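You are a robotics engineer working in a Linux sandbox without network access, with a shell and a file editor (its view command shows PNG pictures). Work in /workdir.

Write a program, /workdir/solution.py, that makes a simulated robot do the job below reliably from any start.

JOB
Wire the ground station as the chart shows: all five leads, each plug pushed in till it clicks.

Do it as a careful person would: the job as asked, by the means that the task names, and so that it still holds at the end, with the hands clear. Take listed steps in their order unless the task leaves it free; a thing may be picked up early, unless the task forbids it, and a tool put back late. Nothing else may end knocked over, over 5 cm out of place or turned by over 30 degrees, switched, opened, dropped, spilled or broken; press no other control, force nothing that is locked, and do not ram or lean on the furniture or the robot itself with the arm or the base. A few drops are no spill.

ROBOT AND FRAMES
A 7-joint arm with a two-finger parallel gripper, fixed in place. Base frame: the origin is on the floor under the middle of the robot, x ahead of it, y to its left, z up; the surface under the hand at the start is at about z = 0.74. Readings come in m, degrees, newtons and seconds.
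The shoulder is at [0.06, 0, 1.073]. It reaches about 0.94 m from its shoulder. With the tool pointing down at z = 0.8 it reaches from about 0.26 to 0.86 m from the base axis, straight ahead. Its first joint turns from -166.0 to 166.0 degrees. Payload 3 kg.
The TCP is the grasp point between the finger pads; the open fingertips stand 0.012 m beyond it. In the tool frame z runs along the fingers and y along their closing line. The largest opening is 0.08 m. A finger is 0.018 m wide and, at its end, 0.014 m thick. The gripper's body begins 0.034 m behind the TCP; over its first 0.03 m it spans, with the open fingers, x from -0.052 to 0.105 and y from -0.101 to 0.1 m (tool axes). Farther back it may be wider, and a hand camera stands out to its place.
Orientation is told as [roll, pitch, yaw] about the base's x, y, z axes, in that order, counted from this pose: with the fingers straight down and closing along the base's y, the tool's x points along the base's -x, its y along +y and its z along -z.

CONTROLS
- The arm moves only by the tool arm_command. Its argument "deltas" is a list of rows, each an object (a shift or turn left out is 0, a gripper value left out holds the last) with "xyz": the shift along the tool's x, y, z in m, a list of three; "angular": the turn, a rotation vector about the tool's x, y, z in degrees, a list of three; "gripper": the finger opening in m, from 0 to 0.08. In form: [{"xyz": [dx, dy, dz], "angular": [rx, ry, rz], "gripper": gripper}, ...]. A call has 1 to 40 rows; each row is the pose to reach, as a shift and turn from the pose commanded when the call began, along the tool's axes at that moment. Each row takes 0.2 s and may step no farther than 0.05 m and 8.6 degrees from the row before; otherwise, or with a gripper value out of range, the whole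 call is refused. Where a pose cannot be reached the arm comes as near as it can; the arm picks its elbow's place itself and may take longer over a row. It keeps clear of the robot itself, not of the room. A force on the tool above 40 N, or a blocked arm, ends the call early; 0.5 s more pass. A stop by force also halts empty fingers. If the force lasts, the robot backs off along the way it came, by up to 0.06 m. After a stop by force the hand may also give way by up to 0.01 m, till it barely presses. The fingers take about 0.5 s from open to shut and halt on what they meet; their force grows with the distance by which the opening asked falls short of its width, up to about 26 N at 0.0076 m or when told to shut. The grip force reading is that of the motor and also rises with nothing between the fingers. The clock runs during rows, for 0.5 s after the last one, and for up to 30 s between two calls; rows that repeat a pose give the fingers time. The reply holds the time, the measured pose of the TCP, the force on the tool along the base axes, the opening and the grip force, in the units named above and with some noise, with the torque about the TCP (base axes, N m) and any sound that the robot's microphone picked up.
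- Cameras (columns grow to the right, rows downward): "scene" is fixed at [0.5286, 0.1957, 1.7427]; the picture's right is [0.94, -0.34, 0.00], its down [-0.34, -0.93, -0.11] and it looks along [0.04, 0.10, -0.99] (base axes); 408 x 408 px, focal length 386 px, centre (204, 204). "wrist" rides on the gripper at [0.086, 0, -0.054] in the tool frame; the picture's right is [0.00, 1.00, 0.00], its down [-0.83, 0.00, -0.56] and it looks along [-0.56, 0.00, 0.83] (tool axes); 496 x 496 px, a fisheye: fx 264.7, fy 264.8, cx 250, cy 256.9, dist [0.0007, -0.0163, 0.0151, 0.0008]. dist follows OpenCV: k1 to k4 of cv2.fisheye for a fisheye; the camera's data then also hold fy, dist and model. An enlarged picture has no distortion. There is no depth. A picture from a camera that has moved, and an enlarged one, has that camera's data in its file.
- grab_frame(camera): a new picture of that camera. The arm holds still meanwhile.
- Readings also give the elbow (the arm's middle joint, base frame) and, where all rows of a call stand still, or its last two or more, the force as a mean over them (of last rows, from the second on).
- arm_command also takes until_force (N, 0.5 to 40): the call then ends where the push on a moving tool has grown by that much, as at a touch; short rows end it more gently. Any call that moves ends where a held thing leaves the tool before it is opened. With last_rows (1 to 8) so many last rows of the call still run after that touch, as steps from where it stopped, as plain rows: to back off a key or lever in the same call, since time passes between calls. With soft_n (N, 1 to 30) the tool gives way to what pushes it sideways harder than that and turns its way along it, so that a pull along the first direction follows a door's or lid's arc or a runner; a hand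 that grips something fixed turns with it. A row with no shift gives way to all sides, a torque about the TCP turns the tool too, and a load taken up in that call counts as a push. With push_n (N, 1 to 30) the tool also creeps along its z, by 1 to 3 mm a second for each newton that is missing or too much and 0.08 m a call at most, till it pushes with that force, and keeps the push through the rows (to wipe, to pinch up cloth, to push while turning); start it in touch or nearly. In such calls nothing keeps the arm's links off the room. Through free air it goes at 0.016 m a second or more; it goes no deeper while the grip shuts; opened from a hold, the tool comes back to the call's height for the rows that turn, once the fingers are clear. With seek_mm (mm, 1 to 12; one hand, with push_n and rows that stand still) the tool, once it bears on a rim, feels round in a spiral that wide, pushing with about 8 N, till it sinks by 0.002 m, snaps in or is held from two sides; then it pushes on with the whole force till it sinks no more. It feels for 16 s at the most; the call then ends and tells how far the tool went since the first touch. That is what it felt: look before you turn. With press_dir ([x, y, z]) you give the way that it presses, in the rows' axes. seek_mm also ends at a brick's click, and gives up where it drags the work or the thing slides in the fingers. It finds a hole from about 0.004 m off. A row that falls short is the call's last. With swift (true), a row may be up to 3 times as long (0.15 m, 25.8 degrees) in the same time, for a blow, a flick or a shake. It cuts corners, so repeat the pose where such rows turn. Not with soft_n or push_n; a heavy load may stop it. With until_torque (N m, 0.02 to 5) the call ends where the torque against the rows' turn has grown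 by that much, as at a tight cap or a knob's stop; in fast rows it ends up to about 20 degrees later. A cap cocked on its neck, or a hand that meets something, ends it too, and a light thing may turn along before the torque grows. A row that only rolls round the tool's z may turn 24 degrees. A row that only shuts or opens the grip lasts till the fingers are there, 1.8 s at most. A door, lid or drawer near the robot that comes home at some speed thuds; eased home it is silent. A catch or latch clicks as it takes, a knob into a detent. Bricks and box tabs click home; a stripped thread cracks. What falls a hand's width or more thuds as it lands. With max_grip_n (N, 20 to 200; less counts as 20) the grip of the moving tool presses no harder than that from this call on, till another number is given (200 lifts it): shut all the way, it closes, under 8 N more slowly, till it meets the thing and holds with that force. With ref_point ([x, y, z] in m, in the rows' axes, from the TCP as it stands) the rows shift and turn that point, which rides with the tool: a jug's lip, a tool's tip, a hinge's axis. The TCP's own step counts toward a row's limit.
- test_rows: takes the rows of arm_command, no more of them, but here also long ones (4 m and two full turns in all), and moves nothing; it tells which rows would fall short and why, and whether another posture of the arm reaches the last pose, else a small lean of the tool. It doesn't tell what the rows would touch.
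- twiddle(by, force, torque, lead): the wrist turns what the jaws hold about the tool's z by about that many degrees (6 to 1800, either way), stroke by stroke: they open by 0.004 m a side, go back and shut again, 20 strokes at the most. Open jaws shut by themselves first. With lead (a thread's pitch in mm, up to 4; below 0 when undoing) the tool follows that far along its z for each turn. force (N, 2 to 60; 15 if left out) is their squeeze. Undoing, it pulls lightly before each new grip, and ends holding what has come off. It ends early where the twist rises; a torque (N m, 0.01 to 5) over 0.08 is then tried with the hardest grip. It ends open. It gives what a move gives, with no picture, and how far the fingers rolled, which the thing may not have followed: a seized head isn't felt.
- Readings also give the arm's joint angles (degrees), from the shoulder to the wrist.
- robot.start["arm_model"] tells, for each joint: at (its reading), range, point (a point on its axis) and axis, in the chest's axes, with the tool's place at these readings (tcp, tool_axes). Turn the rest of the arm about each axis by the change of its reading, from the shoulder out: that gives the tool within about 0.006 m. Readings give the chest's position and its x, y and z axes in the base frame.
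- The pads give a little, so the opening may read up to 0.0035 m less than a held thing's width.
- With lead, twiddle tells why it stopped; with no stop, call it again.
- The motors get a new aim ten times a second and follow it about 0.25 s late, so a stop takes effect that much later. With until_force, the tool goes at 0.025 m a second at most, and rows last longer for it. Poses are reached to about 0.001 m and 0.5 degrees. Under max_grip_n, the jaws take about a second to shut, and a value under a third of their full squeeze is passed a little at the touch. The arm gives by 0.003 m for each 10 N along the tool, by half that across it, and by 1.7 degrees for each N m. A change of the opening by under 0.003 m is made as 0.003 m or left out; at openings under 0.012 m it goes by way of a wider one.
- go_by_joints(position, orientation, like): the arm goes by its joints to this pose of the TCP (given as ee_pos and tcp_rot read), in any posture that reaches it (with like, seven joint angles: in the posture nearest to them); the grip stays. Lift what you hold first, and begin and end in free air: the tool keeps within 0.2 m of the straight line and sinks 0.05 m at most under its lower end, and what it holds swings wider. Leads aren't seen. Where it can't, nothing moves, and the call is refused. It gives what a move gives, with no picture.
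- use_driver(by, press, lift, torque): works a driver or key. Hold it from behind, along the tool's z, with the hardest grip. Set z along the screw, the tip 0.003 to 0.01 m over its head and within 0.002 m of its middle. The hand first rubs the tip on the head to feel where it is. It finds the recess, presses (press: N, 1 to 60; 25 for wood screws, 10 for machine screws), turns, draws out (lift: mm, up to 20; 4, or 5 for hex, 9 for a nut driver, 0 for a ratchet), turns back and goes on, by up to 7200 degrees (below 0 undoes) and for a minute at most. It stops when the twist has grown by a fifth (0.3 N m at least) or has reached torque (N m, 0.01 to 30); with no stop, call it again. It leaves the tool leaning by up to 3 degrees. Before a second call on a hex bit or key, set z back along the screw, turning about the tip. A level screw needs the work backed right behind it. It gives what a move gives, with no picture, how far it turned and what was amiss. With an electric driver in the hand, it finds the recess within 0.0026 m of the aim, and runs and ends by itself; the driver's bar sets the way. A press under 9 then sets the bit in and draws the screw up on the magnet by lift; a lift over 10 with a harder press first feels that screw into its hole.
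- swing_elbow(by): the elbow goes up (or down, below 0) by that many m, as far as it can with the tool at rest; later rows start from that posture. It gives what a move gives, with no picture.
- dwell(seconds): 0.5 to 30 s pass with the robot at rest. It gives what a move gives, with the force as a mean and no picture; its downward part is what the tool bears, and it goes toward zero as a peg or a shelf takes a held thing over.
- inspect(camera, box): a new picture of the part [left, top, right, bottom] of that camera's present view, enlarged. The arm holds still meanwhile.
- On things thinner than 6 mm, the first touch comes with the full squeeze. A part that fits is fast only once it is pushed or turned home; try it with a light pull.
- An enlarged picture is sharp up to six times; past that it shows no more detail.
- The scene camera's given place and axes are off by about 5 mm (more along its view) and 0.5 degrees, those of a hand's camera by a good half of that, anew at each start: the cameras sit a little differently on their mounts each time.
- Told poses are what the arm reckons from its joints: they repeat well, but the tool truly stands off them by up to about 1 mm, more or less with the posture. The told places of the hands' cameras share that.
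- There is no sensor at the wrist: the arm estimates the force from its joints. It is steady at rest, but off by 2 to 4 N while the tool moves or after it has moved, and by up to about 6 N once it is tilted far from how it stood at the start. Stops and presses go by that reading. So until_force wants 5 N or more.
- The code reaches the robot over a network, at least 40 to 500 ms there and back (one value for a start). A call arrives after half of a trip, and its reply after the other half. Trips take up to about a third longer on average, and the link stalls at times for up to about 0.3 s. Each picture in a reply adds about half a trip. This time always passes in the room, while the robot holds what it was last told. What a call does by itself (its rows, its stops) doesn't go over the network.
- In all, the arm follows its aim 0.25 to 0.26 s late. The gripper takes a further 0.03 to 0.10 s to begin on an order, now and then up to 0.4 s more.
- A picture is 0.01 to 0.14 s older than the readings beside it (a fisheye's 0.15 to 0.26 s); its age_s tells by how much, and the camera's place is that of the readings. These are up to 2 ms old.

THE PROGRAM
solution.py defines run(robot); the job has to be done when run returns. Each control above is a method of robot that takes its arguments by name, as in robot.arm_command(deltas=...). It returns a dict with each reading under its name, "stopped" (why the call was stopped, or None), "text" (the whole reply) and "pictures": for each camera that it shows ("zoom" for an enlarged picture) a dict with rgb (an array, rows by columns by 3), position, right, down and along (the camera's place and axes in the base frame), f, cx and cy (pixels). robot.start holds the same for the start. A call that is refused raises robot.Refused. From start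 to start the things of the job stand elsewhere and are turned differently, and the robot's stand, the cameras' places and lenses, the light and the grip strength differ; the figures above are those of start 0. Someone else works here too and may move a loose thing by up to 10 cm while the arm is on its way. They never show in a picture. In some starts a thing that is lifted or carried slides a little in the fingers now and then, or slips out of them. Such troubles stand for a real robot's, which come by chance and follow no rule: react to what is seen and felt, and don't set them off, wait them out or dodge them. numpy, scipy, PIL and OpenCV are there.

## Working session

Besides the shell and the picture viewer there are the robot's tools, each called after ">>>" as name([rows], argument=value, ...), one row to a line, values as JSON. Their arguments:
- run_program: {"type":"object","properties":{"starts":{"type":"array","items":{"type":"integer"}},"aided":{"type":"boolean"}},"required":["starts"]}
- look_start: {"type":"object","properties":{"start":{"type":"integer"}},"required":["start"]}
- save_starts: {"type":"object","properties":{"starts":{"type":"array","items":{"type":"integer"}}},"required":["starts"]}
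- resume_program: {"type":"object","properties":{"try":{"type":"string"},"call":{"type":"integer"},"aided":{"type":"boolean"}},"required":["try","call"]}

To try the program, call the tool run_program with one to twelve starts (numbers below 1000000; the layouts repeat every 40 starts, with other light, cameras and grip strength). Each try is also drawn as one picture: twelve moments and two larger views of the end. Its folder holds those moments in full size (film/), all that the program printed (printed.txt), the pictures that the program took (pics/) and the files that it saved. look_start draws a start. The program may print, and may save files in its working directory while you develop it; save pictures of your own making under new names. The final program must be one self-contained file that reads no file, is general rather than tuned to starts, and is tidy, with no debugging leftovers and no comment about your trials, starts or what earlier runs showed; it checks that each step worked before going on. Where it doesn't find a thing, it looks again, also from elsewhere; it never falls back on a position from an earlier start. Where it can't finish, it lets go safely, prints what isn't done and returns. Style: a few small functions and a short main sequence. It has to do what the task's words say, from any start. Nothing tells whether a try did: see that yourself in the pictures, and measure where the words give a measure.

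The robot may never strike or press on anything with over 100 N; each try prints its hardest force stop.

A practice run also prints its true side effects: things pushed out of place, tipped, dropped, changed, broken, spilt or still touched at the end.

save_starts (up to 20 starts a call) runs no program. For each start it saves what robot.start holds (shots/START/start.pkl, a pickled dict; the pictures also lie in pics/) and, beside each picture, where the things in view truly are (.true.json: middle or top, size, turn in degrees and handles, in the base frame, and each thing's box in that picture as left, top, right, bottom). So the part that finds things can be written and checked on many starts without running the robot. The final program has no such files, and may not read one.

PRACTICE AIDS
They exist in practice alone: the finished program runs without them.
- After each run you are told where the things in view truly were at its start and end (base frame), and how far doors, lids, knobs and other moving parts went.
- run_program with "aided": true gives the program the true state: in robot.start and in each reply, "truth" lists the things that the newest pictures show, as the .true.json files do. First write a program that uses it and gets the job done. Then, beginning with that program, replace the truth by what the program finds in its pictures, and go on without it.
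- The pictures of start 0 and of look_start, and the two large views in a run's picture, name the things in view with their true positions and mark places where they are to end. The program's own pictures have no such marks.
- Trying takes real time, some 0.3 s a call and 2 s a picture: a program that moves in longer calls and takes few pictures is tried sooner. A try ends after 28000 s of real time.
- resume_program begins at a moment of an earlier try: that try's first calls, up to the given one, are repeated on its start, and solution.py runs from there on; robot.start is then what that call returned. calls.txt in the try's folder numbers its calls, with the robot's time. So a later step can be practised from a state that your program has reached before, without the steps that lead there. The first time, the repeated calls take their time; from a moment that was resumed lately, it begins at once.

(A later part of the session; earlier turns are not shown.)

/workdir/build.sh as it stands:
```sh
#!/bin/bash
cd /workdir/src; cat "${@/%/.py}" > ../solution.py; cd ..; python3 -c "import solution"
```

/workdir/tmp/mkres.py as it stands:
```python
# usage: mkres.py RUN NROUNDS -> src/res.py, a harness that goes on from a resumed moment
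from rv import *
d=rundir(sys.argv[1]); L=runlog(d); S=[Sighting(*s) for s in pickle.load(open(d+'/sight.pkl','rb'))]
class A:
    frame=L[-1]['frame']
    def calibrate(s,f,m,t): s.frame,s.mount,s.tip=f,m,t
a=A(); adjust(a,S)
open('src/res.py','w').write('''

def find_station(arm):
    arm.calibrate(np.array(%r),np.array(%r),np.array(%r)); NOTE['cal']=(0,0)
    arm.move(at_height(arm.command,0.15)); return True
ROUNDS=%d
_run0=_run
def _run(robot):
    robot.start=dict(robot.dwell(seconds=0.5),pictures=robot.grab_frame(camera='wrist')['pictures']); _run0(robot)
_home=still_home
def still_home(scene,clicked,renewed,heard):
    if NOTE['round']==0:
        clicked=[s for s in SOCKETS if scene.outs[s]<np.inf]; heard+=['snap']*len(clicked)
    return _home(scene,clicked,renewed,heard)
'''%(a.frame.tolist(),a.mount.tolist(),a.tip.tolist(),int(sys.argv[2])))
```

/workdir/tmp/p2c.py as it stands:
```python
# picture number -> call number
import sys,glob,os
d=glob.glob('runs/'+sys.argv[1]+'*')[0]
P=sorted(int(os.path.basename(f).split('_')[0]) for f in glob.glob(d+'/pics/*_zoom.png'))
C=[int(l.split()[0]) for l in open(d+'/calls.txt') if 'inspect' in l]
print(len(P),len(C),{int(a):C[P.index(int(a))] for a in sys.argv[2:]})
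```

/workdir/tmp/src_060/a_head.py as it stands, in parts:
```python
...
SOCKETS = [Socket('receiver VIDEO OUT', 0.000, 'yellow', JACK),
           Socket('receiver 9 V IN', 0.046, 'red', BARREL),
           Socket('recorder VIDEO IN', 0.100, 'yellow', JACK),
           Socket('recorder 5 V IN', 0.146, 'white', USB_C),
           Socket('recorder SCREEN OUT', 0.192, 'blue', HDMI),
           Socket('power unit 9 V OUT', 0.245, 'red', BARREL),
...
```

>>> run_program(starts=[205,206,207,208,209,210,211,212,213,214,215,216])

```text
start 205: the program ran to its end; ended at 696 s after 463 calls; force stops 0; side effects: none; picture: runs/061_start205/film.png
truly, at the start (base frame, m): yellow lead middle [0.319, 0.477, 0.742]; yellow lead plug middle [0.393, 0.544, 0.745], turned -62.0 degrees; yellow lead plug middle [0.416, 0.502, 0.745], turned -62.0 degrees; red lead middle [0.377, 0.453, 0.744]; red lead plug middle [0.486, 0.503, 0.745], turned -82.0 degrees; red lead plug middle [0.493, 0.455, 0.745], turned -82.0 degrees; white lead middle [0.505, 0.344, 0.742]; white lead plug middle [0.558, 0.431, 0.744], turned -45.0 degrees; white lead plug middle [0.592, 0.396, 0.744], turned -45.0 degrees; blue lead middle [0.512, 0.201, 0.742]; blue lead plug middle [0.558, 0.308, 0.745], turned -35.0 degrees; blue lead plug middle [0.598, 0.281, 0.745], turned -35.0 degrees; black lead middle [0.702, 0.168, 0.742]; black lead plug middle [0.729, 0.262, 0.745], turned -30.0 degrees; black lead plug middle [0.771, 0.238, 0.745], turned -30.0 degrees
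truly, at the end (base frame, m): yellow lead middle [0.419, 0.516, 0.759]; yellow lead plug middle [0.45, 0.617, 0.776], turned -45.0 degrees; yellow lead plug middle [0.521, 0.546, 0.776], turned -45.0 degrees; red lead middle [0.48, 0.436, 0.759]; red lead plug middle [0.48, 0.582, 0.776], turned -45.0 degrees; red lead plug middle [0.621, 0.441, 0.776], turned -45.0 degrees; white lead middle [0.538, 0.396, 0.759]; white lead plug middle [0.552, 0.513, 0.776], turned -45.0 degrees; white lead plug middle [0.654, 0.409, 0.776], turned -45.0 degrees; blue lead middle [0.584, 0.335, 0.759]; blue lead plug middle [0.583, 0.479, 0.776], turned -45.0 degrees; blue lead plug middle [0.729, 0.333, 0.776], turned -45.0 degrees; black lead middle [0.662, 0.272, 0.758]; black lead plug middle [0.686, 0.376, 0.776], turned -45.0 degrees; black lead plug middle [0.766, 0.296, 0.775], turned -45.0 degrees; lithium cell middle [0.99, 0.049, 0.779], turned 135.0 degrees
10 of 10 plugs have clicked home.

start 206: the program ran to its end; ended at 869 s after 597 calls; force stops 1, the hardest at 40 N; side effects: none; picture: runs/061_start206/film.png
truly, at the start (base frame, m): yellow lead middle [0.163, 0.563, 0.742]; yellow lead plug middle [0.237, 0.63, 0.745], turned -61.0 degrees; yellow lead plug middle [0.26, 0.588, 0.745], turned -61.0 degrees; red lead middle [0.262, 0.504, 0.742]; red lead plug middle [0.332, 0.598, 0.745], turned -49.0 degrees; red lead plug middle [0.364, 0.562, 0.745], turned -49.0 degrees; white lead middle [0.359, 0.397, 0.742]; white lead plug middle [0.405, 0.488, 0.744], turned -40.0 degrees; white lead plug middle [0.442, 0.456, 0.744], turned -40.0 degrees; blue lead middle [0.395, 0.313, 0.742]; blue lead plug middle [0.483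, 0.391, 0.745], turned -60.0 degrees; blue lead plug middle [0.506, 0.349, 0.745], turned -60.0 degrees; black lead middle [0.398, 0.207, 0.742]; black lead plug middle [0.451, 0.289, 0.745], turned -47.0 degrees; black lead plug middle [0.484, 0.254, 0.745], turned -47.0 degrees
truly, at the end (base frame, m): yellow lead middle [0.277, 0.587, 0.76]; yellow lead plug middle [0.309, 0.688, 0.776], turned -45.0 degrees; yellow lead plug middle [0.379, 0.617, 0.776], turned -45.0 degrees; red lead middle [0.336, 0.51, 0.759]; red lead plug middle [0.339, 0.653, 0.776], turned -45.0 degrees; red lead plug middle [0.48, 0.512, 0.776], turned -45.0 degrees; white lead middle [0.398, 0.466, 0.759]; white lead plug middle [0.411, 0.583, 0.776], turned -45.0 degrees; white lead plug middle [0.513, 0.48, 0.776], turned -45.0 degrees; blue lead middle [0.442, 0.406, 0.758]; blue lead plug middle [0.442, 0.549, 0.776], turned -45.0 degrees; blue lead plug middle [0.587, 0.404, 0.776], turned -46.0 degrees; black lead middle [0.523, 0.34, 0.762]; black lead plug middle [0.545, 0.447, 0.776], turned -45.0 degrees; black lead plug middle [0.624, 0.367, 0.776], turned -45.0 degrees; lithium cell middle [0.849, 0.12, 0.779], turned 135.0 degrees
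10 of 10 plugs have clicked home.

start 207: the program ran to its end; ended at 785 s after 446 calls; force stops 0; side effects: none; picture: runs/061_start207/film.png
truly, at the start (base frame, m): yellow lead middle [0.293, 0.593, 0.742]; yellow lead plug middle [0.349, 0.676, 0.745], turned -48.0 degrees; yellow lead plug middle [0.382, 0.64, 0.745], turned -48.0 degrees; red lead middle [0.332, 0.521, 0.742]; red lead plug middle [0.416, 0.603, 0.745], turned -57.0 degrees; red lead plug middle [0.442, 0.563, 0.745], turned -57.0 degrees; white lead middle [0.466, 0.481, 0.742]; white lead plug middle [0.505, 0.576, 0.744], turned -36.0 degrees; white lead plug middle [0.544, 0.547, 0.744], turned -36.0 degrees; blue lead middle [0.485, 0.393, 0.742]; blue lead plug middle [0.586, 0.452, 0.745], turned -72.0 degrees; blue lead plug middle [0.601, 0.406, 0.745], turned -72.0 degrees; black lead middle [0.533, 0.278, 0.742]; black lead plug middle [0.607, 0.341, 0.745], turned -64.0 degrees; black lead plug middle [0.629, 0.298, 0.745], turned -64.0 degrees
truly, at the end (base frame, m): yellow lead middle [0.383, 0.622, 0.759]; yellow lead plug middle [0.415, 0.723, 0.776], turned -45.0 degrees; yellow lead plug middle [0.485, 0.652, 0.776], turned -45.0 degrees; red lead middle [0.442, 0.544, 0.759]; red lead plug middle [0.445, 0.688, 0.776], turned -45.0 degrees; red lead plug middle [0.586, 0.547, 0.776], turned -45.0 degrees; white lead middle [0.502, 0.503, 0.759]; white lead plug middle [0.517, 0.619, 0.776], turned -45.0 degrees; white lead plug middle [0.619, 0.515, 0.776], turned -45.0 degrees; blue lead middle [0.55, 0.44, 0.758]; blue lead plug middle [0.548, 0.585, 0.776], turned -45.0 degrees; blue lead plug middle [0.694, 0.439, 0.775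], turned -45.0 degrees; black lead middle [0.627, 0.378, 0.759]; black lead plug middle [0.651, 0.482, 0.776], turned -45.0 degrees; black lead plug middle [0.731, 0.402, 0.776], turned -45.0 degrees; wiring chart middle [0.734, 0.703, 0.888], turned -40.0 degrees
10 of 10 plugs have clicked home.

start 208: the program ran to its end; ended at 722 s after 447 calls; force stops 1, the hardest at 40 N; side effects: none; picture: runs/061_start208/film.png
truly, at the start (base frame, m): yellow lead middle [0.324, 0.579, 0.742]; yellow lead plug middle [0.36, 0.671, 0.745], turned -34.0 degrees; yellow lead plug middle [0.4, 0.645, 0.745], turned -37.0 degrees; red lead middle [0.366, 0.517, 0.742]; red lead plug middle [0.454, 0.596, 0.745], turned -62.0 degrees; red lead plug middle [0.477, 0.554, 0.745], turned -61.0 degrees; white lead middle [0.461, 0.428, 0.742]; white lead plug middle [0.516, 0.513, 0.744], turned -46.0 degrees; white lead plug middle [0.549, 0.478, 0.744], turned -46.0 degrees; blue lead middle [0.601, 0.319, 0.742]; blue lead plug middle [0.632, 0.432, 0.745], turned -27.0 degrees; blue lead plug middle [0.675, 0.41, 0.745], turned -28.0 degrees; black lead middle [0.634, 0.233, 0.742]; black lead plug middle [0.644, 0.329, 0.745], turned -20.0 degrees; black lead plug middle [0.688, 0.315, 0.745], turned -19.0 degrees
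truly, at the end (base frame, m): yellow lead middle [0.383, 0.623, 0.758]; yellow lead plug middle [0.415, 0.723, 0.776], turned -45.0 degrees; yellow lead plug middle [0.485, 0.652, 0.776], turned -45.0 degrees; red lead middle [0.441, 0.545, 0.759]; red lead plug middle [0.445, 0.688, 0.776], turned -45.0 degrees; red lead plug middle [0.586, 0.547, 0.776], turned -45.0 degrees; white lead middle [0.504, 0.501, 0.759]; white lead plug middle [0.517, 0.619, 0.776], turned -45.0 degrees; white lead plug middle [0.619, 0.515, 0.776], turned -45.0 degrees; blue lead middle [0.549, 0.441, 0.757]; blue lead plug middle [0.548, 0.585, 0.776], turned -45.0 degrees; blue lead plug middle [0.694, 0.439, 0.776], turned -45.0 degrees; black lead middle [0.626, 0.378, 0.762]; black lead plug middle [0.65, 0.482, 0.775], turned -46.0 degrees; black lead plug middle [0.731, 0.402, 0.776], turned -45.0 degrees; wiring chart middle [0.796, 0.721, 0.888], turned -48.0 degrees
10 of 10 plugs have clicked home.

start 209: the program ran to its end; ended at 1735 s after 1146 calls; force stops 0; side effects: none; picture: runs/061_start209/film.png
truly, at the start (base frame, m): yellow lead middle [0.226, 0.471, 0.742]; yellow lead plug middle [0.292, 0.546, 0.745], turned -55.0 degrees; yellow lead plug middle [0.32, 0.507, 0.745], turned -55.0 degrees; red lead middle [0.277, 0.384, 0.742]; red lead plug middle [0.349, 0.477, 0.745], turned -49.0 degrees; red lead plug middle [0.38, 0.441, 0.745], turned -50.0 degrees; white lead middle [0.349, 0.347, 0.742]; white lead plug middle [0.421, 0.419, 0.744], turned -59.0 degrees; white lead plug middle [0.446, 0.377, 0.744], turned -59.0 degrees; blue lead middle [0.517, 0.188, 0.744]; blue lead plug middle [0.511, 0.307, 0.745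], turned -6.0 degrees; blue lead plug middle [0.556, 0.296, 0.745], turned -12.0 degrees; black lead middle [0.499, 0.189, 0.745]; black lead plug middle [0.575, 0.246, 0.746], turned -66.0 degrees; black lead plug middle [0.601, 0.197, 0.746], turned -77.0 degrees
truly, at the end (base frame, m): yellow lead middle [0.311, 0.482, 0.762]; yellow lead plug middle [0.344, 0.582, 0.776], turned -45.0 degrees; yellow lead plug middle [0.415, 0.511, 0.776], turned -45.0 degrees; red lead middle [0.371, 0.403, 0.76]; red lead plug middle [0.374, 0.547, 0.776], turned -45.0 degrees; red lead plug middle [0.515, 0.406, 0.776], turned -45.0 degrees; white lead middle [0.429, 0.364, 0.759]; white lead plug middle [0.446, 0.477, 0.776], turned -45.0 degrees; white lead plug middle [0.548, 0.374, 0.776], turned -45.0 degrees; blue lead middle [0.48, 0.307, 0.759]; blue lead plug middle [0.477, 0.443, 0.776], turned -45.0 degrees; blue lead plug middle [0.623, 0.297, 0.776], turned -45.0 degrees; black lead middle [0.549, 0.248, 0.762]; black lead plug middle [0.66, 0.261, 0.775], turned 135.0 degrees; black lead plug middle [0.58, 0.341, 0.776], turned 135.0 degrees; lithium cell middle [0.884, 0.014, 0.779], turned 135.0 degrees
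10 of 10 plugs have clicked home.

start 210: the program ran to its end; ended at 788 s after 478 calls; force stops 0; side effects: none; picture: runs/061_start210/film.png
truly, at the start (base frame, m): yellow lead middle [0.306, 0.451, 0.742]; yellow lead plug middle [0.361, 0.534, 0.745], turned -47.0 degrees; yellow lead plug middle [0.393, 0.499, 0.745], turned -47.0 degrees; red lead middle [0.383, 0.407, 0.742]; red lead plug middle [0.474, 0.482, 0.745], turned -62.0 degrees; red lead plug middle [0.496, 0.439, 0.745], turned -62.0 degrees; white lead middle [0.443, 0.317, 0.742]; white lead plug middle [0.521, 0.384, 0.744], turned -63.0 degrees; white lead plug middle [0.542, 0.341, 0.744], turned -63.0 degrees; blue lead middle [0.548, 0.223, 0.744]; blue lead plug middle [0.605, 0.321, 0.745], turned -39.0 degrees; blue lead plug middle [0.642, 0.291, 0.745], turned -39.0 degrees; black lead middle [0.508, 0.181, 0.742]; black lead plug middle [0.556, 0.266, 0.745], turned -43.0 degrees; black lead plug middle [0.591, 0.234, 0.745], turned -43.0 degrees
truly, at the end (base frame, m): yellow lead middle [0.38, 0.486, 0.758]; yellow lead plug middle [0.415, 0.581, 0.776], turned -45.0 degrees; yellow lead plug middle [0.485, 0.511, 0.776], turned -46.0 degrees; red lead middle [0.443, 0.403, 0.756]; red lead plug middle [0.445, 0.547, 0.776], turned -45.0 degrees; red lead plug middle [0.585, 0.406, 0.775], turned -45.0 degrees; white lead middle [0.502, 0.361, 0.759]; white lead plug middle [0.517, 0.477, 0.775], turned -45.0 degrees; white lead plug middle [0.619, 0.374, 0.775], turned -45.0 degrees; blue lead middle [0.548, 0.301, 0.758]; blue lead plug middle [0.548, 0.443, 0.776], turned -45.0 degrees; blue lead plug middle [0.694, 0.298, 0.776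], turned -45.0 degrees; black lead middle [0.627, 0.236, 0.758]; black lead plug middle [0.651, 0.341, 0.775], turned -46.0 degrees; black lead plug middle [0.731, 0.261, 0.775], turned -45.0 degrees; wiring chart middle [0.771, 0.642, 0.888], turned -57.0 degrees
10 of 10 plugs have clicked home.

start 211: the program ran to its end; ended at 698 s after 517 calls; force stops 0; side effects: none; picture: runs/061_start211/film.png
truly, at the start (base frame, m): yellow lead middle [0.244, 0.485, 0.742]; yellow lead plug middle [0.32, 0.55, 0.745], turned -63.0 degrees; yellow lead plug middle [0.342, 0.507, 0.745], turned -63.0 degrees; red lead middle [0.357, 0.35, 0.742]; red lead plug middle [0.398, 0.461, 0.745], turned -33.0 degrees; red lead plug middle [0.439, 0.435, 0.745], turned -33.0 degrees; white lead middle [0.453, 0.34, 0.742]; white lead plug middle [0.497, 0.427, 0.744], turned -31.0 degrees; white lead plug middle [0.537, 0.401, 0.744], turned -31.0 degrees; blue lead middle [0.424, 0.254, 0.742]; blue lead plug middle [0.511, 0.332, 0.745], turned -60.0 degrees; blue lead plug middle [0.535, 0.291, 0.745], turned -60.0 degrees; black lead middle [0.527, 0.135, 0.742]; black lead plug middle [0.553, 0.23, 0.745], turned -29.0 degrees; black lead plug middle [0.595, 0.206, 0.745], turned -29.0 degrees
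truly, at the end (base frame, m): yellow lead middle [0.348, 0.516, 0.759]; yellow lead plug middle [0.379, 0.617, 0.776], turned -45.0 degrees; yellow lead plug middle [0.45, 0.546, 0.776], turned -45.0 degrees; red lead middle [0.406, 0.44, 0.757]; red lead plug middle [0.409, 0.582, 0.775], turned -45.0 degrees; red lead plug middle [0.55, 0.441, 0.775], turned -45.0 degrees; white lead middle [0.463, 0.401, 0.761]; white lead plug middle [0.481, 0.512, 0.776], turned -45.0 degrees; white lead plug middle [0.583, 0.409, 0.776], turned -45.0 degrees; blue lead middle [0.513, 0.335, 0.758]; blue lead plug middle [0.513, 0.479, 0.776], turned -45.0 degrees; blue lead plug middle [0.658, 0.333, 0.776], turned -45.0 degrees; black lead middle [0.592, 0.271, 0.762]; black lead plug middle [0.615, 0.376, 0.775], turned -46.0 degrees; black lead plug middle [0.695, 0.296, 0.776], turned -45.0 degrees; wiring chart middle [0.744, 0.613, 0.888], turned -42.0 degrees
10 of 10 plugs have clicked home.

start 212: the program ran to its end; ended at 636 s after 459 calls; force stops 0; side effects: none; picture: runs/061_start212/film.png
truly, at the start (base frame, m): yellow lead middle [0.15, 0.542, 0.742]; yellow lead plug middle [0.22, 0.613, 0.745], turned -59.0 degrees; yellow lead plug middle [0.245, 0.572, 0.745], turned -59.0 degrees; red lead middle [0.202, 0.487, 0.742]; red lead plug middle [0.297, 0.557, 0.745], turned -65.0 degrees; red lead plug middle [0.317, 0.513, 0.745], turned -65.0 degrees; white lead middle [0.337, 0.393, 0.742]; white lead plug middle [0.394, 0.478, 0.744], turned -47.0 degrees; white lead plug middle [0.426, 0.443, 0.744], turned -47.0 degrees; blue lead middle [0.375, 0.296, 0.742]; blue lead plug middle [0.456, 0.381, 0.745], turned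 -55.0 degrees; blue lead plug middle [0.483, 0.342, 0.745], turned -55.0 degrees; black lead middle [0.413, 0.184, 0.742]; black lead plug middle [0.463, 0.267, 0.745], turned -45.0 degrees; black lead plug middle [0.497, 0.233, 0.745], turned -45.0 degrees
truly, at the end (base frame, m): yellow lead middle [0.242, 0.552, 0.759]; yellow lead plug middle [0.273, 0.652, 0.776], turned -45.0 degrees; yellow lead plug middle [0.344, 0.582, 0.776], turned -45.0 degrees; red lead middle [0.3, 0.474, 0.759]; red lead plug middle [0.304, 0.617, 0.776], turned -45.0 degrees; red lead plug middle [0.444, 0.477, 0.775], turned -45.0 degrees; white lead middle [0.361, 0.431, 0.759]; white lead plug middle [0.375, 0.548, 0.776], turned -45.0 degrees; white lead plug middle [0.477, 0.445, 0.775], turned -45.0 degrees; blue lead middle [0.407, 0.369, 0.758]; blue lead plug middle [0.406, 0.514, 0.776], turned -44.0 degrees; blue lead plug middle [0.552, 0.369, 0.776], turned -46.0 degrees; black lead middle [0.485, 0.307, 0.758]; black lead plug middle [0.509, 0.412, 0.776], turned -45.0 degrees; black lead plug middle [0.589, 0.332, 0.776], turned -45.0 degrees; lithium cell middle [0.813, 0.085, 0.779], turned 135.0 degrees
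10 of 10 plugs have clicked home.

start 213: the program ran to its end; ended at 695 s after 478 calls; force stops 0; side effects: none; picture: runs/061_start213/film.png
truly, at the start (base frame, m): yellow lead middle [0.346, 0.408, 0.744]; yellow lead plug middle [0.362, 0.505, 0.745], turned -24.0 degrees; yellow lead plug middle [0.406, 0.488, 0.745], turned -24.0 degrees; red lead middle [0.342, 0.369, 0.743]; red lead plug middle [0.437, 0.437, 0.746], turned -65.0 degrees; red lead plug middle [0.457, 0.393, 0.745], turned -65.0 degrees; white lead middle [0.457, 0.271, 0.742]; white lead plug middle [0.497, 0.364, 0.744], turned -36.0 degrees; white lead plug middle [0.535, 0.335, 0.744], turned -36.0 degrees; blue lead middle [0.544, 0.214, 0.742]; blue lead plug middle [0.586, 0.324, 0.745], turned -33.0 degrees; blue lead plug middle [0.627, 0.298, 0.745], turned -33.0 degrees; black lead middle [0.623, 0.145, 0.742]; black lead plug middle [0.656, 0.237, 0.745], turned -34.0 degrees; black lead plug middle [0.696, 0.211, 0.745], turned -34.0 degrees
truly, at the end (base frame, m): yellow lead middle [0.382, 0.481, 0.762]; yellow lead plug middle [0.415, 0.582, 0.776], turned -45.0 degrees; yellow lead plug middle [0.485, 0.511, 0.776], turned -45.0 degrees; red lead middle [0.441, 0.405, 0.757]; red lead plug middle [0.445, 0.547, 0.776], turned -45.0 degrees; red lead plug middle [0.586, 0.406, 0.776], turned -45.0 degrees; white lead middle [0.504, 0.36, 0.759]; white lead plug middle [0.517, 0.477, 0.776], turned -45.0 degrees; white lead plug middle [0.619, 0.374, 0.776], turned -45.0 degrees; blue lead middle [0.554, 0.294, 0.756]; blue lead plug middle [0.548, 0.442, 0.775], turned -42.0 degrees; blue lead plug middle [0.694, 0.298, 0.776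], turned -45.0 degrees; black lead middle [0.624, 0.242, 0.762]; black lead plug middle [0.651, 0.341, 0.775], turned -46.0 degrees; black lead plug middle [0.731, 0.261, 0.776], turned -45.0 degrees; wiring chart middle [0.707, 0.59, 0.888], turned -49.0 degrees
10 of 10 plugs have clicked home.

start 214: the program ran to its end; ended at 651 s after 434 calls; force stops 0; side effects: none; picture: runs/061_start214/film.png
truly, at the start (base frame, m): yellow lead middle [0.677, 0.116, 0.742]; yellow lead plug middle [0.776, 0.108, 0.745], turned -108.0 degrees; yellow lead plug middle [0.761, 0.063, 0.745], turned -108.0 degrees; red lead middle [0.593, -0.029, 0.742]; red lead plug middle [0.705, 0.007, 0.745], turned -84.0 degrees; red lead plug middle [0.71, -0.041, 0.745], turned -85.0 degrees; white lead middle [0.66, -0.123, 0.742]; white lead plug middle [0.756, -0.09, 0.744], turned -84.0 degrees; white lead plug middle [0.76, -0.137, 0.744], turned -84.0 degrees; blue lead middle [0.65, -0.241, 0.744]; blue lead plug middle [0.759, -0.209, 0.745], turned -77.0 degrees; blue lead plug middle [0.769, -0.256, 0.745], turned -77.0 degrees; black lead middle [0.545, -0.27, 0.742]; black lead plug middle [0.642, -0.276, 0.745], turned -108.0 degrees; black lead plug middle [0.628, -0.322, 0.745], turned -108.0 degrees
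truly, at the end (base frame, m): yellow lead middle [0.711, 0.069, 0.759]; yellow lead plug middle [0.804, 0.118, 0.776], turned -90.0 degrees; yellow lead plug middle [0.804, 0.018, 0.776], turned -90.0 degrees; red lead middle [0.698, -0.027, 0.758]; red lead plug middle [0.801, 0.072, 0.775], turned -90.0 degrees; red lead plug middle [0.801, -0.127, 0.775], turned -90.0 degrees; white lead middle [0.711, -0.1, 0.759]; white lead plug middle [0.803, -0.028, 0.776], turned -90.0 degrees; white lead plug middle [0.802, -0.173, 0.776], turned -90.0 degrees; blue lead middle [0.7, -0.172, 0.757]; blue lead plug middle [0.801, -0.074, 0.776], turned -90.0 degrees; blue lead plug middle [0.801, -0.28, 0.776], turned -90.0 degrees; black lead middle [0.71, -0.276, 0.761]; black lead plug middle [0.801, -0.219, 0.776], turned -90.0 degrees; black lead plug middle [0.801, -0.332, 0.776], turned -90.0 degrees; wiring chart middle [1.06, -0.106, 0.888], turned -105.0 degrees
10 of 10 plugs have clicked home.

start 215: the program ran to its end; ended at 808 s after 549 calls; force stops 0; side effects: none; picture: runs/061_start215/film.png
truly, at the start (base frame, m): yellow lead middle [0.318, 0.437, 0.742]; yellow lead plug middle [0.368, 0.523, 0.745], turned -44.0 degrees; yellow lead plug middle [0.402, 0.49, 0.745], turned -44.0 degrees; red lead middle [0.37, 0.391, 0.742]; red lead plug middle [0.44, 0.486, 0.745], turned -48.0 degrees; red lead plug middle [0.472, 0.45, 0.745], turned -48.0 degrees; white lead middle [0.454, 0.289, 0.742]; white lead plug middle [0.515, 0.371, 0.744], turned -50.0 degrees; white lead plug middle [0.546, 0.333, 0.744], turned -50.0 degrees; blue lead middle [0.513, 0.22, 0.742]; blue lead plug middle [0.588, 0.31, 0.745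], turned -42.0 degrees; blue lead plug middle [0.607, 0.283, 0.745], turned -48.0 degrees; black lead middle [0.627, 0.059, 0.745]; black lead plug middle [0.732, 0.046, 0.745], turned 101.0 degrees; black lead plug middle [0.698, 0.135, 0.745], turned 119.0 degrees
truly, at the end (base frame, m): yellow lead middle [0.378, 0.489, 0.759]; yellow lead plug middle [0.415, 0.582, 0.776], turned -45.0 degrees; yellow lead plug middle [0.485, 0.511, 0.776], turned -45.0 degrees; red lead middle [0.442, 0.403, 0.758]; red lead plug middle [0.445, 0.547, 0.776], turned -45.0 degrees; red lead plug middle [0.586, 0.406, 0.776], turned -45.0 degrees; white lead middle [0.502, 0.361, 0.758]; white lead plug middle [0.517, 0.477, 0.776], turned -44.0 degrees; white lead plug middle [0.618, 0.374, 0.776], turned -47.0 degrees; blue lead middle [0.546, 0.308, 0.763]; blue lead plug middle [0.548, 0.443, 0.776], turned -45.0 degrees; blue lead plug middle [0.694, 0.298, 0.776], turned -45.0 degrees; black lead middle [0.631, 0.269, 0.771]; black lead plug middle [0.731, 0.261, 0.776], turned 134.0 degrees; black lead plug middle [0.651, 0.341, 0.776], turned 135.0 degrees; lithium cell middle [0.955, 0.014, 0.779], turned 135.0 degrees
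10 of 10 plugs have clicked home.

start 216: the program ran to its end; ended at 726 s after 443 calls; force stops 0; side effects: none; picture: runs/061_start216/film.png
truly, at the start (base frame, m): yellow lead middle [0.361, 0.491, 0.742]; yellow lead plug middle [0.407, 0.58, 0.745], turned -41.0 degrees; yellow lead plug middle [0.443, 0.548, 0.745], turned -41.0 degrees; red lead middle [0.392, 0.411, 0.742]; red lead plug middle [0.456, 0.51, 0.745], turned -45.0 degrees; red lead plug middle [0.49, 0.477, 0.745], turned -45.0 degrees; white lead middle [0.513, 0.311, 0.742]; white lead plug middle [0.529, 0.411, 0.744], turned -23.0 degrees; white lead plug middle [0.573, 0.392, 0.744], turned -23.0 degrees; blue lead middle [0.549, 0.219, 0.742]; blue lead plug middle [0.602, 0.324, 0.745], turned -39.0 degrees; blue lead plug middle [0.639, 0.294, 0.745], turned -39.0 degrees; black lead middle [0.703, 0.159, 0.742]; black lead plug middle [0.706, 0.256, 0.745], turned -16.0 degrees; black lead plug middle [0.752, 0.243, 0.745], turned -16.0 degrees
truly, at the end (base frame, m): yellow lead middle [0.419, 0.515, 0.763]; yellow lead plug middle [0.45, 0.617, 0.776], turned -45.0 degrees; yellow lead plug middle [0.521, 0.546, 0.776], turned -45.0 degrees; red lead middle [0.478, 0.438, 0.757]; red lead plug middle [0.48, 0.582, 0.775], turned -45.0 degrees; red lead plug middle [0.621, 0.441, 0.776], turned -45.0 degrees; white lead middle [0.538, 0.396, 0.759]; white lead plug middle [0.552, 0.513, 0.776], turned -45.0 degrees; white lead plug middle [0.654, 0.41, 0.776], turned -45.0 degrees; blue lead middle [0.584, 0.334, 0.758]; blue lead plug middle [0.583, 0.479, 0.776], turned -45.0 degrees; blue lead plug middle [0.729, 0.333, 0.776],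 turned -46.0 degrees; black lead middle [0.661, 0.272, 0.762]; black lead plug middle [0.686, 0.376, 0.775], turned -45.0 degrees; black lead plug middle [0.766, 0.296, 0.776], turned -45.0 degrees; wiring chart middle [0.833, 0.632, 0.888], turned -42.0 degrees
10 of 10 plugs have clicked home.
```

View /workdir/runs/061_start209/film.png

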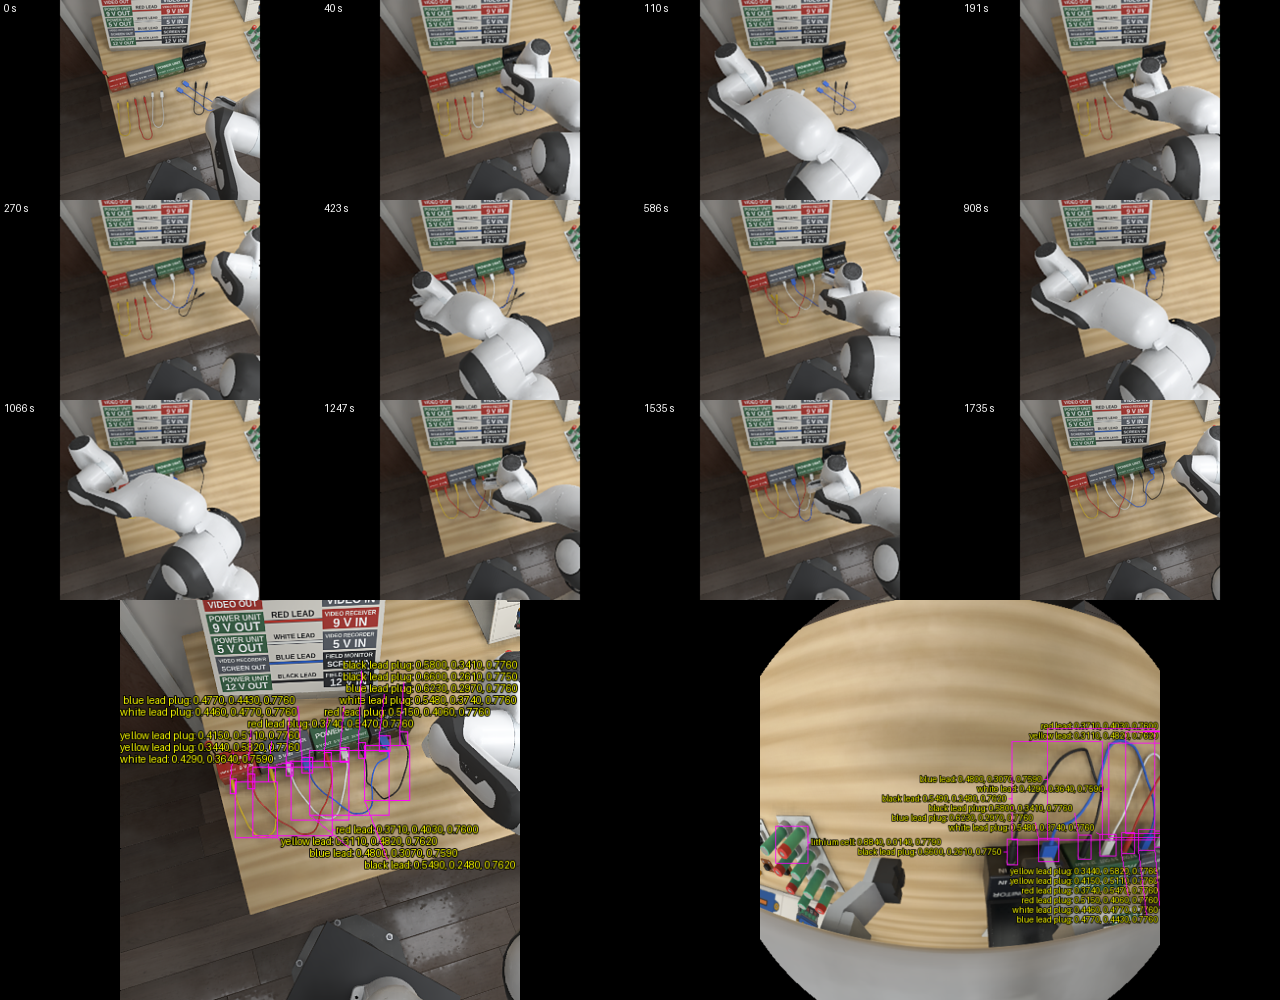

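```bash
cd /workdir && cat tmp/t_fo.py; cat tmp/t_m.py; ls runs/061_start209 ; ls runs/061_start209/pics | wc -l
```

```text
# overviews of a final-build run: t_fo.py RUN x0 y0 yaw k...   (x0,y0: middle of the seated first plug)
from rv import *
import json,os
d=rundir(sys.argv[1]); yaw=float(sys.argv[4]); T=euler('z',yaw)
frame=pose(np.array([float(sys.argv[2]),float(sys.argv[3]),0.74])+0.0135*T[:,1],T)
fs=sorted(glob.glob(d+'/pics/*_zoom.json'),key=lambda f:int(os.path.basename(f).split('_')[0]))
R=[]
for f in fs:
    j=json.load(open(f)); n=int(os.path.basename(f).split('_')[0])
    if n>31 and j['position'][2]>0.93:
        if not R or len(R[-1])==6: R.append([])
        R[-1].append((n,f))
print(len(R))
C=eval(os.environ.get("C","0.16,-0.11,0.015")); H=float(os.environ.get("H",0.22)); SZ=eval(os.environ.get("SZ","530,330"))
def ov(k,size=SZ):
    V=[View(load(f[:-5]+'.png'),frame) for n,f in R[k]]; V.sort(key=lambda v:v.eye[0])
    P=grid(np.array(C),-X,span(H,2*H/size[0]),Y,span(H*size[1]/size[0],2*H/size[0]))
    W=[V[0],V[2],V[4]]; near=np.argmin([abs(P[...,0]-v.eye[0]) for v in W],0)
    S=[v.sample(P) for v in W]; im=np.choose(near[...,None],S).astype(np.uint8)
    cv2.putText(im,'r%d n%d'%(k,R[k][0][0]),(3,15),0,0.5,(255,0,255),2); return im
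montage([ov(int(k)) for k in sys.argv[5:]],"tmp/m.png",1600//SZ[0])
# montage of raw zoom pictures of a run: t_m.py RUN first last [filter]
import sys,glob,json,os,numpy as np,cv2
d=glob.glob('runs/'+sys.argv[1]+'*')[0]
fs=sorted(glob.glob(d+'/pics/*_zoom.json'),key=lambda f:int(os.path.basename(f).split('_')[0]))
rows=[]
for f in fs:
    j=json.load(open(f)); n=int(os.path.basename(f).split('_')[0]); rows.append((n,j['f'],j['position'][2]))
sel=[r for r in rows if int(sys.argv[2])<=r[0]<=int(sys.argv[3]) and eval(sys.argv[4],{},dict(n=r[0],f=r[1],z=r[2]))]
print(len(sel),[(n,round(f),round(z,3)) for n,f,z in sel][:80])
S=int(sys.argv[5]) if len(sys.argv)>5 else 200; C=1600//S
ims=[]
for n,f,z in sel:
    im=cv2.resize(cv2.imread(d+'/pics/%03d_zoom.png'%n),(S,S),interpolation=cv2.INTER_AREA); cv2.putText(im,str(n),(3,14),0,0.5,(255,0,255),2); ims.append(im)
while len(ims)%C: ims.append(np.zeros((S,S,3),np.uint8))
cv2.imwrite('tmp/m.png',np.vstack([np.hstack(ims[i:i+C]) for i in range(0,len(ims),C)]))
calls.txt
film
film.png
pics
printed.txt
solution.py
534
```

```bash
cd /workdir && C="0.36,-0.11,0.015" H=0.17 SZ="400,300" ./py tmp/t_fo.py 061_start209 0.344 0.582 -45 0 4 8 9 10 11 12 14 16 18 20 22 24 26 28 30
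```

```text
34
```

View /workdir/tmp/m.png

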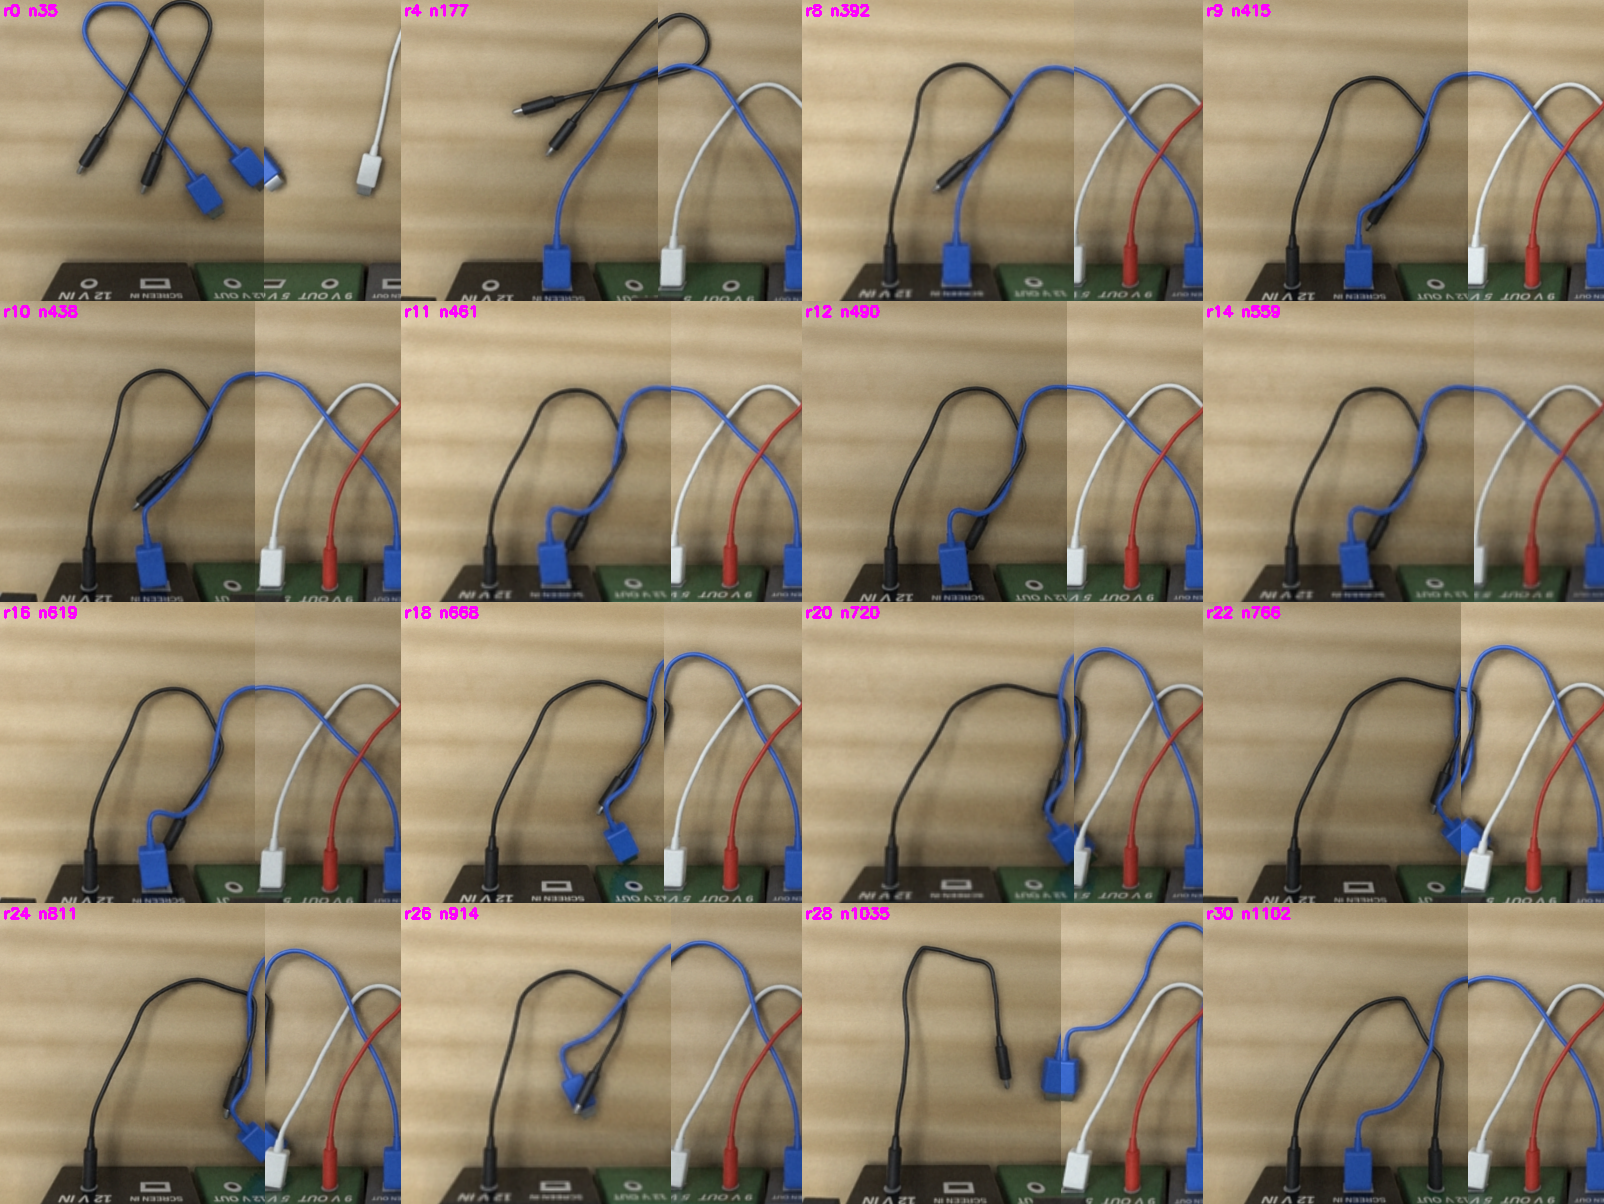

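```bash
cd /workdir && ./py tmp/t_m.py 061_start209 392 700 "z<0.9" 200 | cut -c1-600; python3 tmp/p2c.py 061_start209 392 415 438 461 490
```

```text
6 [(534, 935, 0.809), (537, 935, 0.849), (546, 935, 0.851), (578, 901, 0.806), (603, 900, 0.805), (606, 900, 0.848)]
264 264 {392: 353, 415: 375, 438: 397, 461: 419, 490: 447}
```

View /workdir/tmp/m.png

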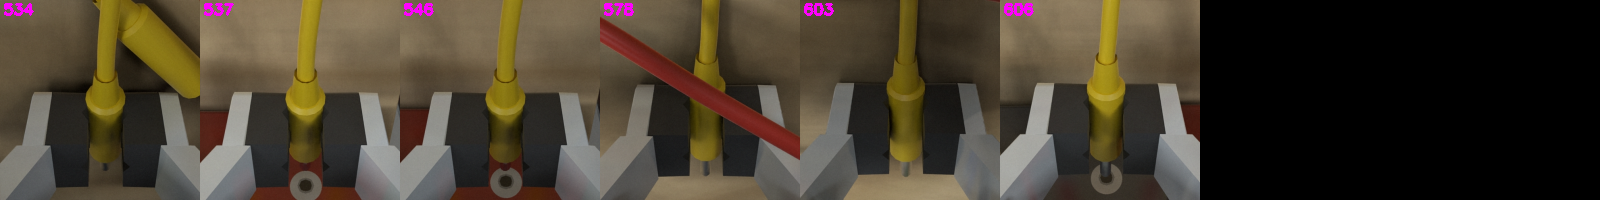

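```bash
cd /workdir && cat > src/resany.py <<'EOF'

ROUNDS=7
_run0=_run
def _run(robot):
    robot.start=dict(robot.dwell(seconds=0.5),pictures={n:robot.grab_frame(camera=n)['pictures'][n] for n in('scene','wrist')}); _run0(robot)
_home=still_home
def still_home(scene,clicked,renewed,heard):
    if 'first' not in NOTE:
        NOTE['first']=1; clicked=[s for s in SOCKETS if scene.outs[s]<np.inf]; heard+=['snap']*len(clicked)
    return _home(scene,clicked,renewed,heard)
EOF
./build.sh a_head b_arm c_station d_survey e_leads f_plan g_act dbg dbg2 verbose resany
```

```text
(no output)
```

>>> resume_program(try="061_start209", call=353)

```text
start 209: the program ran to its end; ended at 759 s after 118 calls; force stops 0; side effects: none; picture: runs/062_start209/film.png
truly, at the start (base frame, m): yellow lead middle [0.226, 0.471, 0.742]; yellow lead plug middle [0.292, 0.546, 0.745], turned -55.0 degrees; yellow lead plug middle [0.32, 0.507, 0.745], turned -55.0 degrees; red lead middle [0.277, 0.384, 0.742]; red lead plug middle [0.349, 0.477, 0.745], turned -49.0 degrees; red lead plug middle [0.38, 0.441, 0.745], turned -50.0 degrees; white lead middle [0.349, 0.347, 0.742]; white lead plug middle [0.421, 0.419, 0.744], turned -59.0 degrees; white lead plug middle [0.446, 0.377, 0.744], turned -59.0 degrees; blue lead middle [0.517, 0.188, 0.744]; blue lead plug middle [0.511, 0.307, 0.745], turned -6.0 degrees; blue lead plug middle [0.556, 0.296, 0.745], turned -12.0 degrees; black lead middle [0.499, 0.189, 0.745]; black lead plug middle [0.575, 0.246, 0.746], turned -66.0 degrees; black lead plug middle [0.601, 0.197, 0.746], turned -77.0 degrees
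truly, at the end (base frame, m): yellow lead middle [0.309, 0.425, 0.75]; yellow lead plug middle [0.375, 0.485, 0.747], turned -60.0 degrees; yellow lead plug middle [0.364, 0.507, 0.745], turned -26.0 degrees; red lead middle [0.371, 0.404, 0.757]; red lead plug middle [0.374, 0.547, 0.776], turned -45.0 degrees; red lead plug middle [0.515, 0.406, 0.776], turned -45.0 degrees; white lead middle [0.431, 0.361, 0.758]; white lead plug middle [0.446, 0.477, 0.776], turned -45.0 degrees; white lead plug middle [0.547, 0.373, 0.775], turned -46.0 degrees; blue lead middle [0.483, 0.296, 0.756]; blue lead plug middle [0.477, 0.443, 0.776], turned -45.0 degrees; blue lead plug middle [0.623, 0.298, 0.776], turned -45.0 degrees; black lead middle [0.547, 0.214, 0.757]; black lead plug middle [0.66, 0.261, 0.776], turned 135.0 degrees; black lead plug middle [0.579, 0.248, 0.746], turned 88.0 degrees; wiring chart middle [0.712, 0.602, 0.888], turned -59.0 degrees
The ground station was not found.
Not done: the yellow lead is not plugged into receiver VIDEO OUT.
Not done: the red lead is not plugged into receiver 9 V IN.
Not done: the yellow lead is not plugged into recorder VIDEO IN.
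Not done: the white lead is not plugged into recorder 5 V IN.
Not done: the blue lead is not plugged into recorder SCREEN OUT.
Not done: the red lead is not plugged into power unit 9 V OUT.
Not done: the white lead is not plugged into power unit 5 V OUT.
Not done: the black lead is not plugged into power unit 12 V OUT.
Not done: the blue lead is not plugged into monitor SCREEN IN.
Not done: the black lead is not plugged into monitor 12 V IN.
0 of 10 plugs have clicked home.
rounds 0 cal 13 0.16 outs  real 132
```

```bash
cd /workdir && ./py tmp/mkres.py 062_start209 6 && ./build.sh a_head b_arm c_station d_survey e_leads f_plan g_act dbg dbg2 verbose res
```

```text
(no output)
```

>>> resume_program(try="061_start209", call=353)

```text
start 209: the program ran to its end; ended at 818 s after 163 calls; force stops 0; side effects: none; picture: runs/063_start209/film.png
truly, at the start (base frame, m): yellow lead middle [0.226, 0.471, 0.742]; yellow lead plug middle [0.292, 0.546, 0.745], turned -55.0 degrees; yellow lead plug middle [0.32, 0.507, 0.745], turned -55.0 degrees; red lead middle [0.277, 0.384, 0.742]; red lead plug middle [0.349, 0.477, 0.745], turned -49.0 degrees; red lead plug middle [0.38, 0.441, 0.745], turned -50.0 degrees; white lead middle [0.349, 0.347, 0.742]; white lead plug middle [0.421, 0.419, 0.744], turned -59.0 degrees; white lead plug middle [0.446, 0.377, 0.744], turned -59.0 degrees; blue lead middle [0.517, 0.188, 0.744]; blue lead plug middle [0.511, 0.307, 0.745], turned -6.0 degrees; blue lead plug middle [0.556, 0.296, 0.745], turned -12.0 degrees; black lead middle [0.499, 0.189, 0.745]; black lead plug middle [0.575, 0.246, 0.746], turned -66.0 degrees; black lead plug middle [0.601, 0.197, 0.746], turned -77.0 degrees
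truly, at the end (base frame, m): yellow lead middle [0.246, 0.518, 0.762]; yellow lead plug middle [0.344, 0.582, 0.776], turned -45.0 degrees; yellow lead plug middle [0.324, 0.463, 0.745], turned -100.0 degrees; red lead middle [0.371, 0.404, 0.759]; red lead plug middle [0.374, 0.547, 0.776], turned -45.0 degrees; red lead plug middle [0.515, 0.406, 0.776], turned -45.0 degrees; white lead middle [0.431, 0.361, 0.758]; white lead plug middle [0.446, 0.477, 0.776], turned -45.0 degrees; white lead plug middle [0.547, 0.373, 0.775], turned -47.0 degrees; blue lead middle [0.489, 0.309, 0.757]; blue lead plug middle [0.477, 0.443, 0.776], turned -45.0 degrees; blue lead plug middle [0.622, 0.298, 0.777], turned -47.0 degrees; black lead middle [0.551, 0.238, 0.756]; black lead plug middle [0.66, 0.261, 0.776], turned 135.0 degrees; black lead plug middle [0.596, 0.307, 0.746], turned 109.0 degrees; lithium cell middle [0.884, 0.014, 0.779], turned 135.0 degrees
r0 n15 7 bla (400,-80,6) h-47 s0.98 c3.7 a0 m10 l3 e(4,-29,13) | dz -0.2 F1 gap -11.0 MISS | --
r1 n34 7 bla (378,-45,5) h-30 s0.82 c7.9 a-7 m20 l6 e(-29,5,13) | dz 10.3 F3 gap 12.7 MISS | --
r2 n56 7 bla (394,-61,4) h-45 s0.77 c9.2 p4 a-2 m20 l6 e(10,-28,13) | dz 0.4 F3 gap -11.0 MISS | --
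r3 n79 0 yel (89,-59,8) h-10 s1.12 c8.0 p-9 a-4 m20 z17 e(4,-25,0) fla 16.9 gap 7.8 f 4.8 fla 16.5 gap 7.8 f 5.5 fla 16.6 gap 7.8 f 5.7 | dz -0.8 F6 gap -8.4 MISS | --
r4 n107 0 yel (84,-31,6) h-5 s1.26 c3.9 p3 a1 l3 z18 | dz -0.0 F3 gap -1.7 | own 0.45 oth 0.01 sag 0.00 dep -8.9 pus 1.01 OK
r5 n141 2 yel (55,-40,5) h-12 s0.99 c7.2 CABLE p4 a-59 m-4 | dz 0.4 F1 gap -1.7 | park (29,-99) --
Not done: the yellow lead is not plugged into recorder VIDEO IN.
Not done: the black lead is not plugged into power unit 12 V OUT.
8 of 10 plugs have clicked home.
rounds 6 cal 0 0.00 outs [0.5, 0.5, inf, 0.5, 0.5, 0.5, 1.8, inf, 1.5, 0.9] real 235
```

```bash
cd /workdir && ./py tmp/rv.py 063_start209 0 1 2 3
```

```text
(no output)
```

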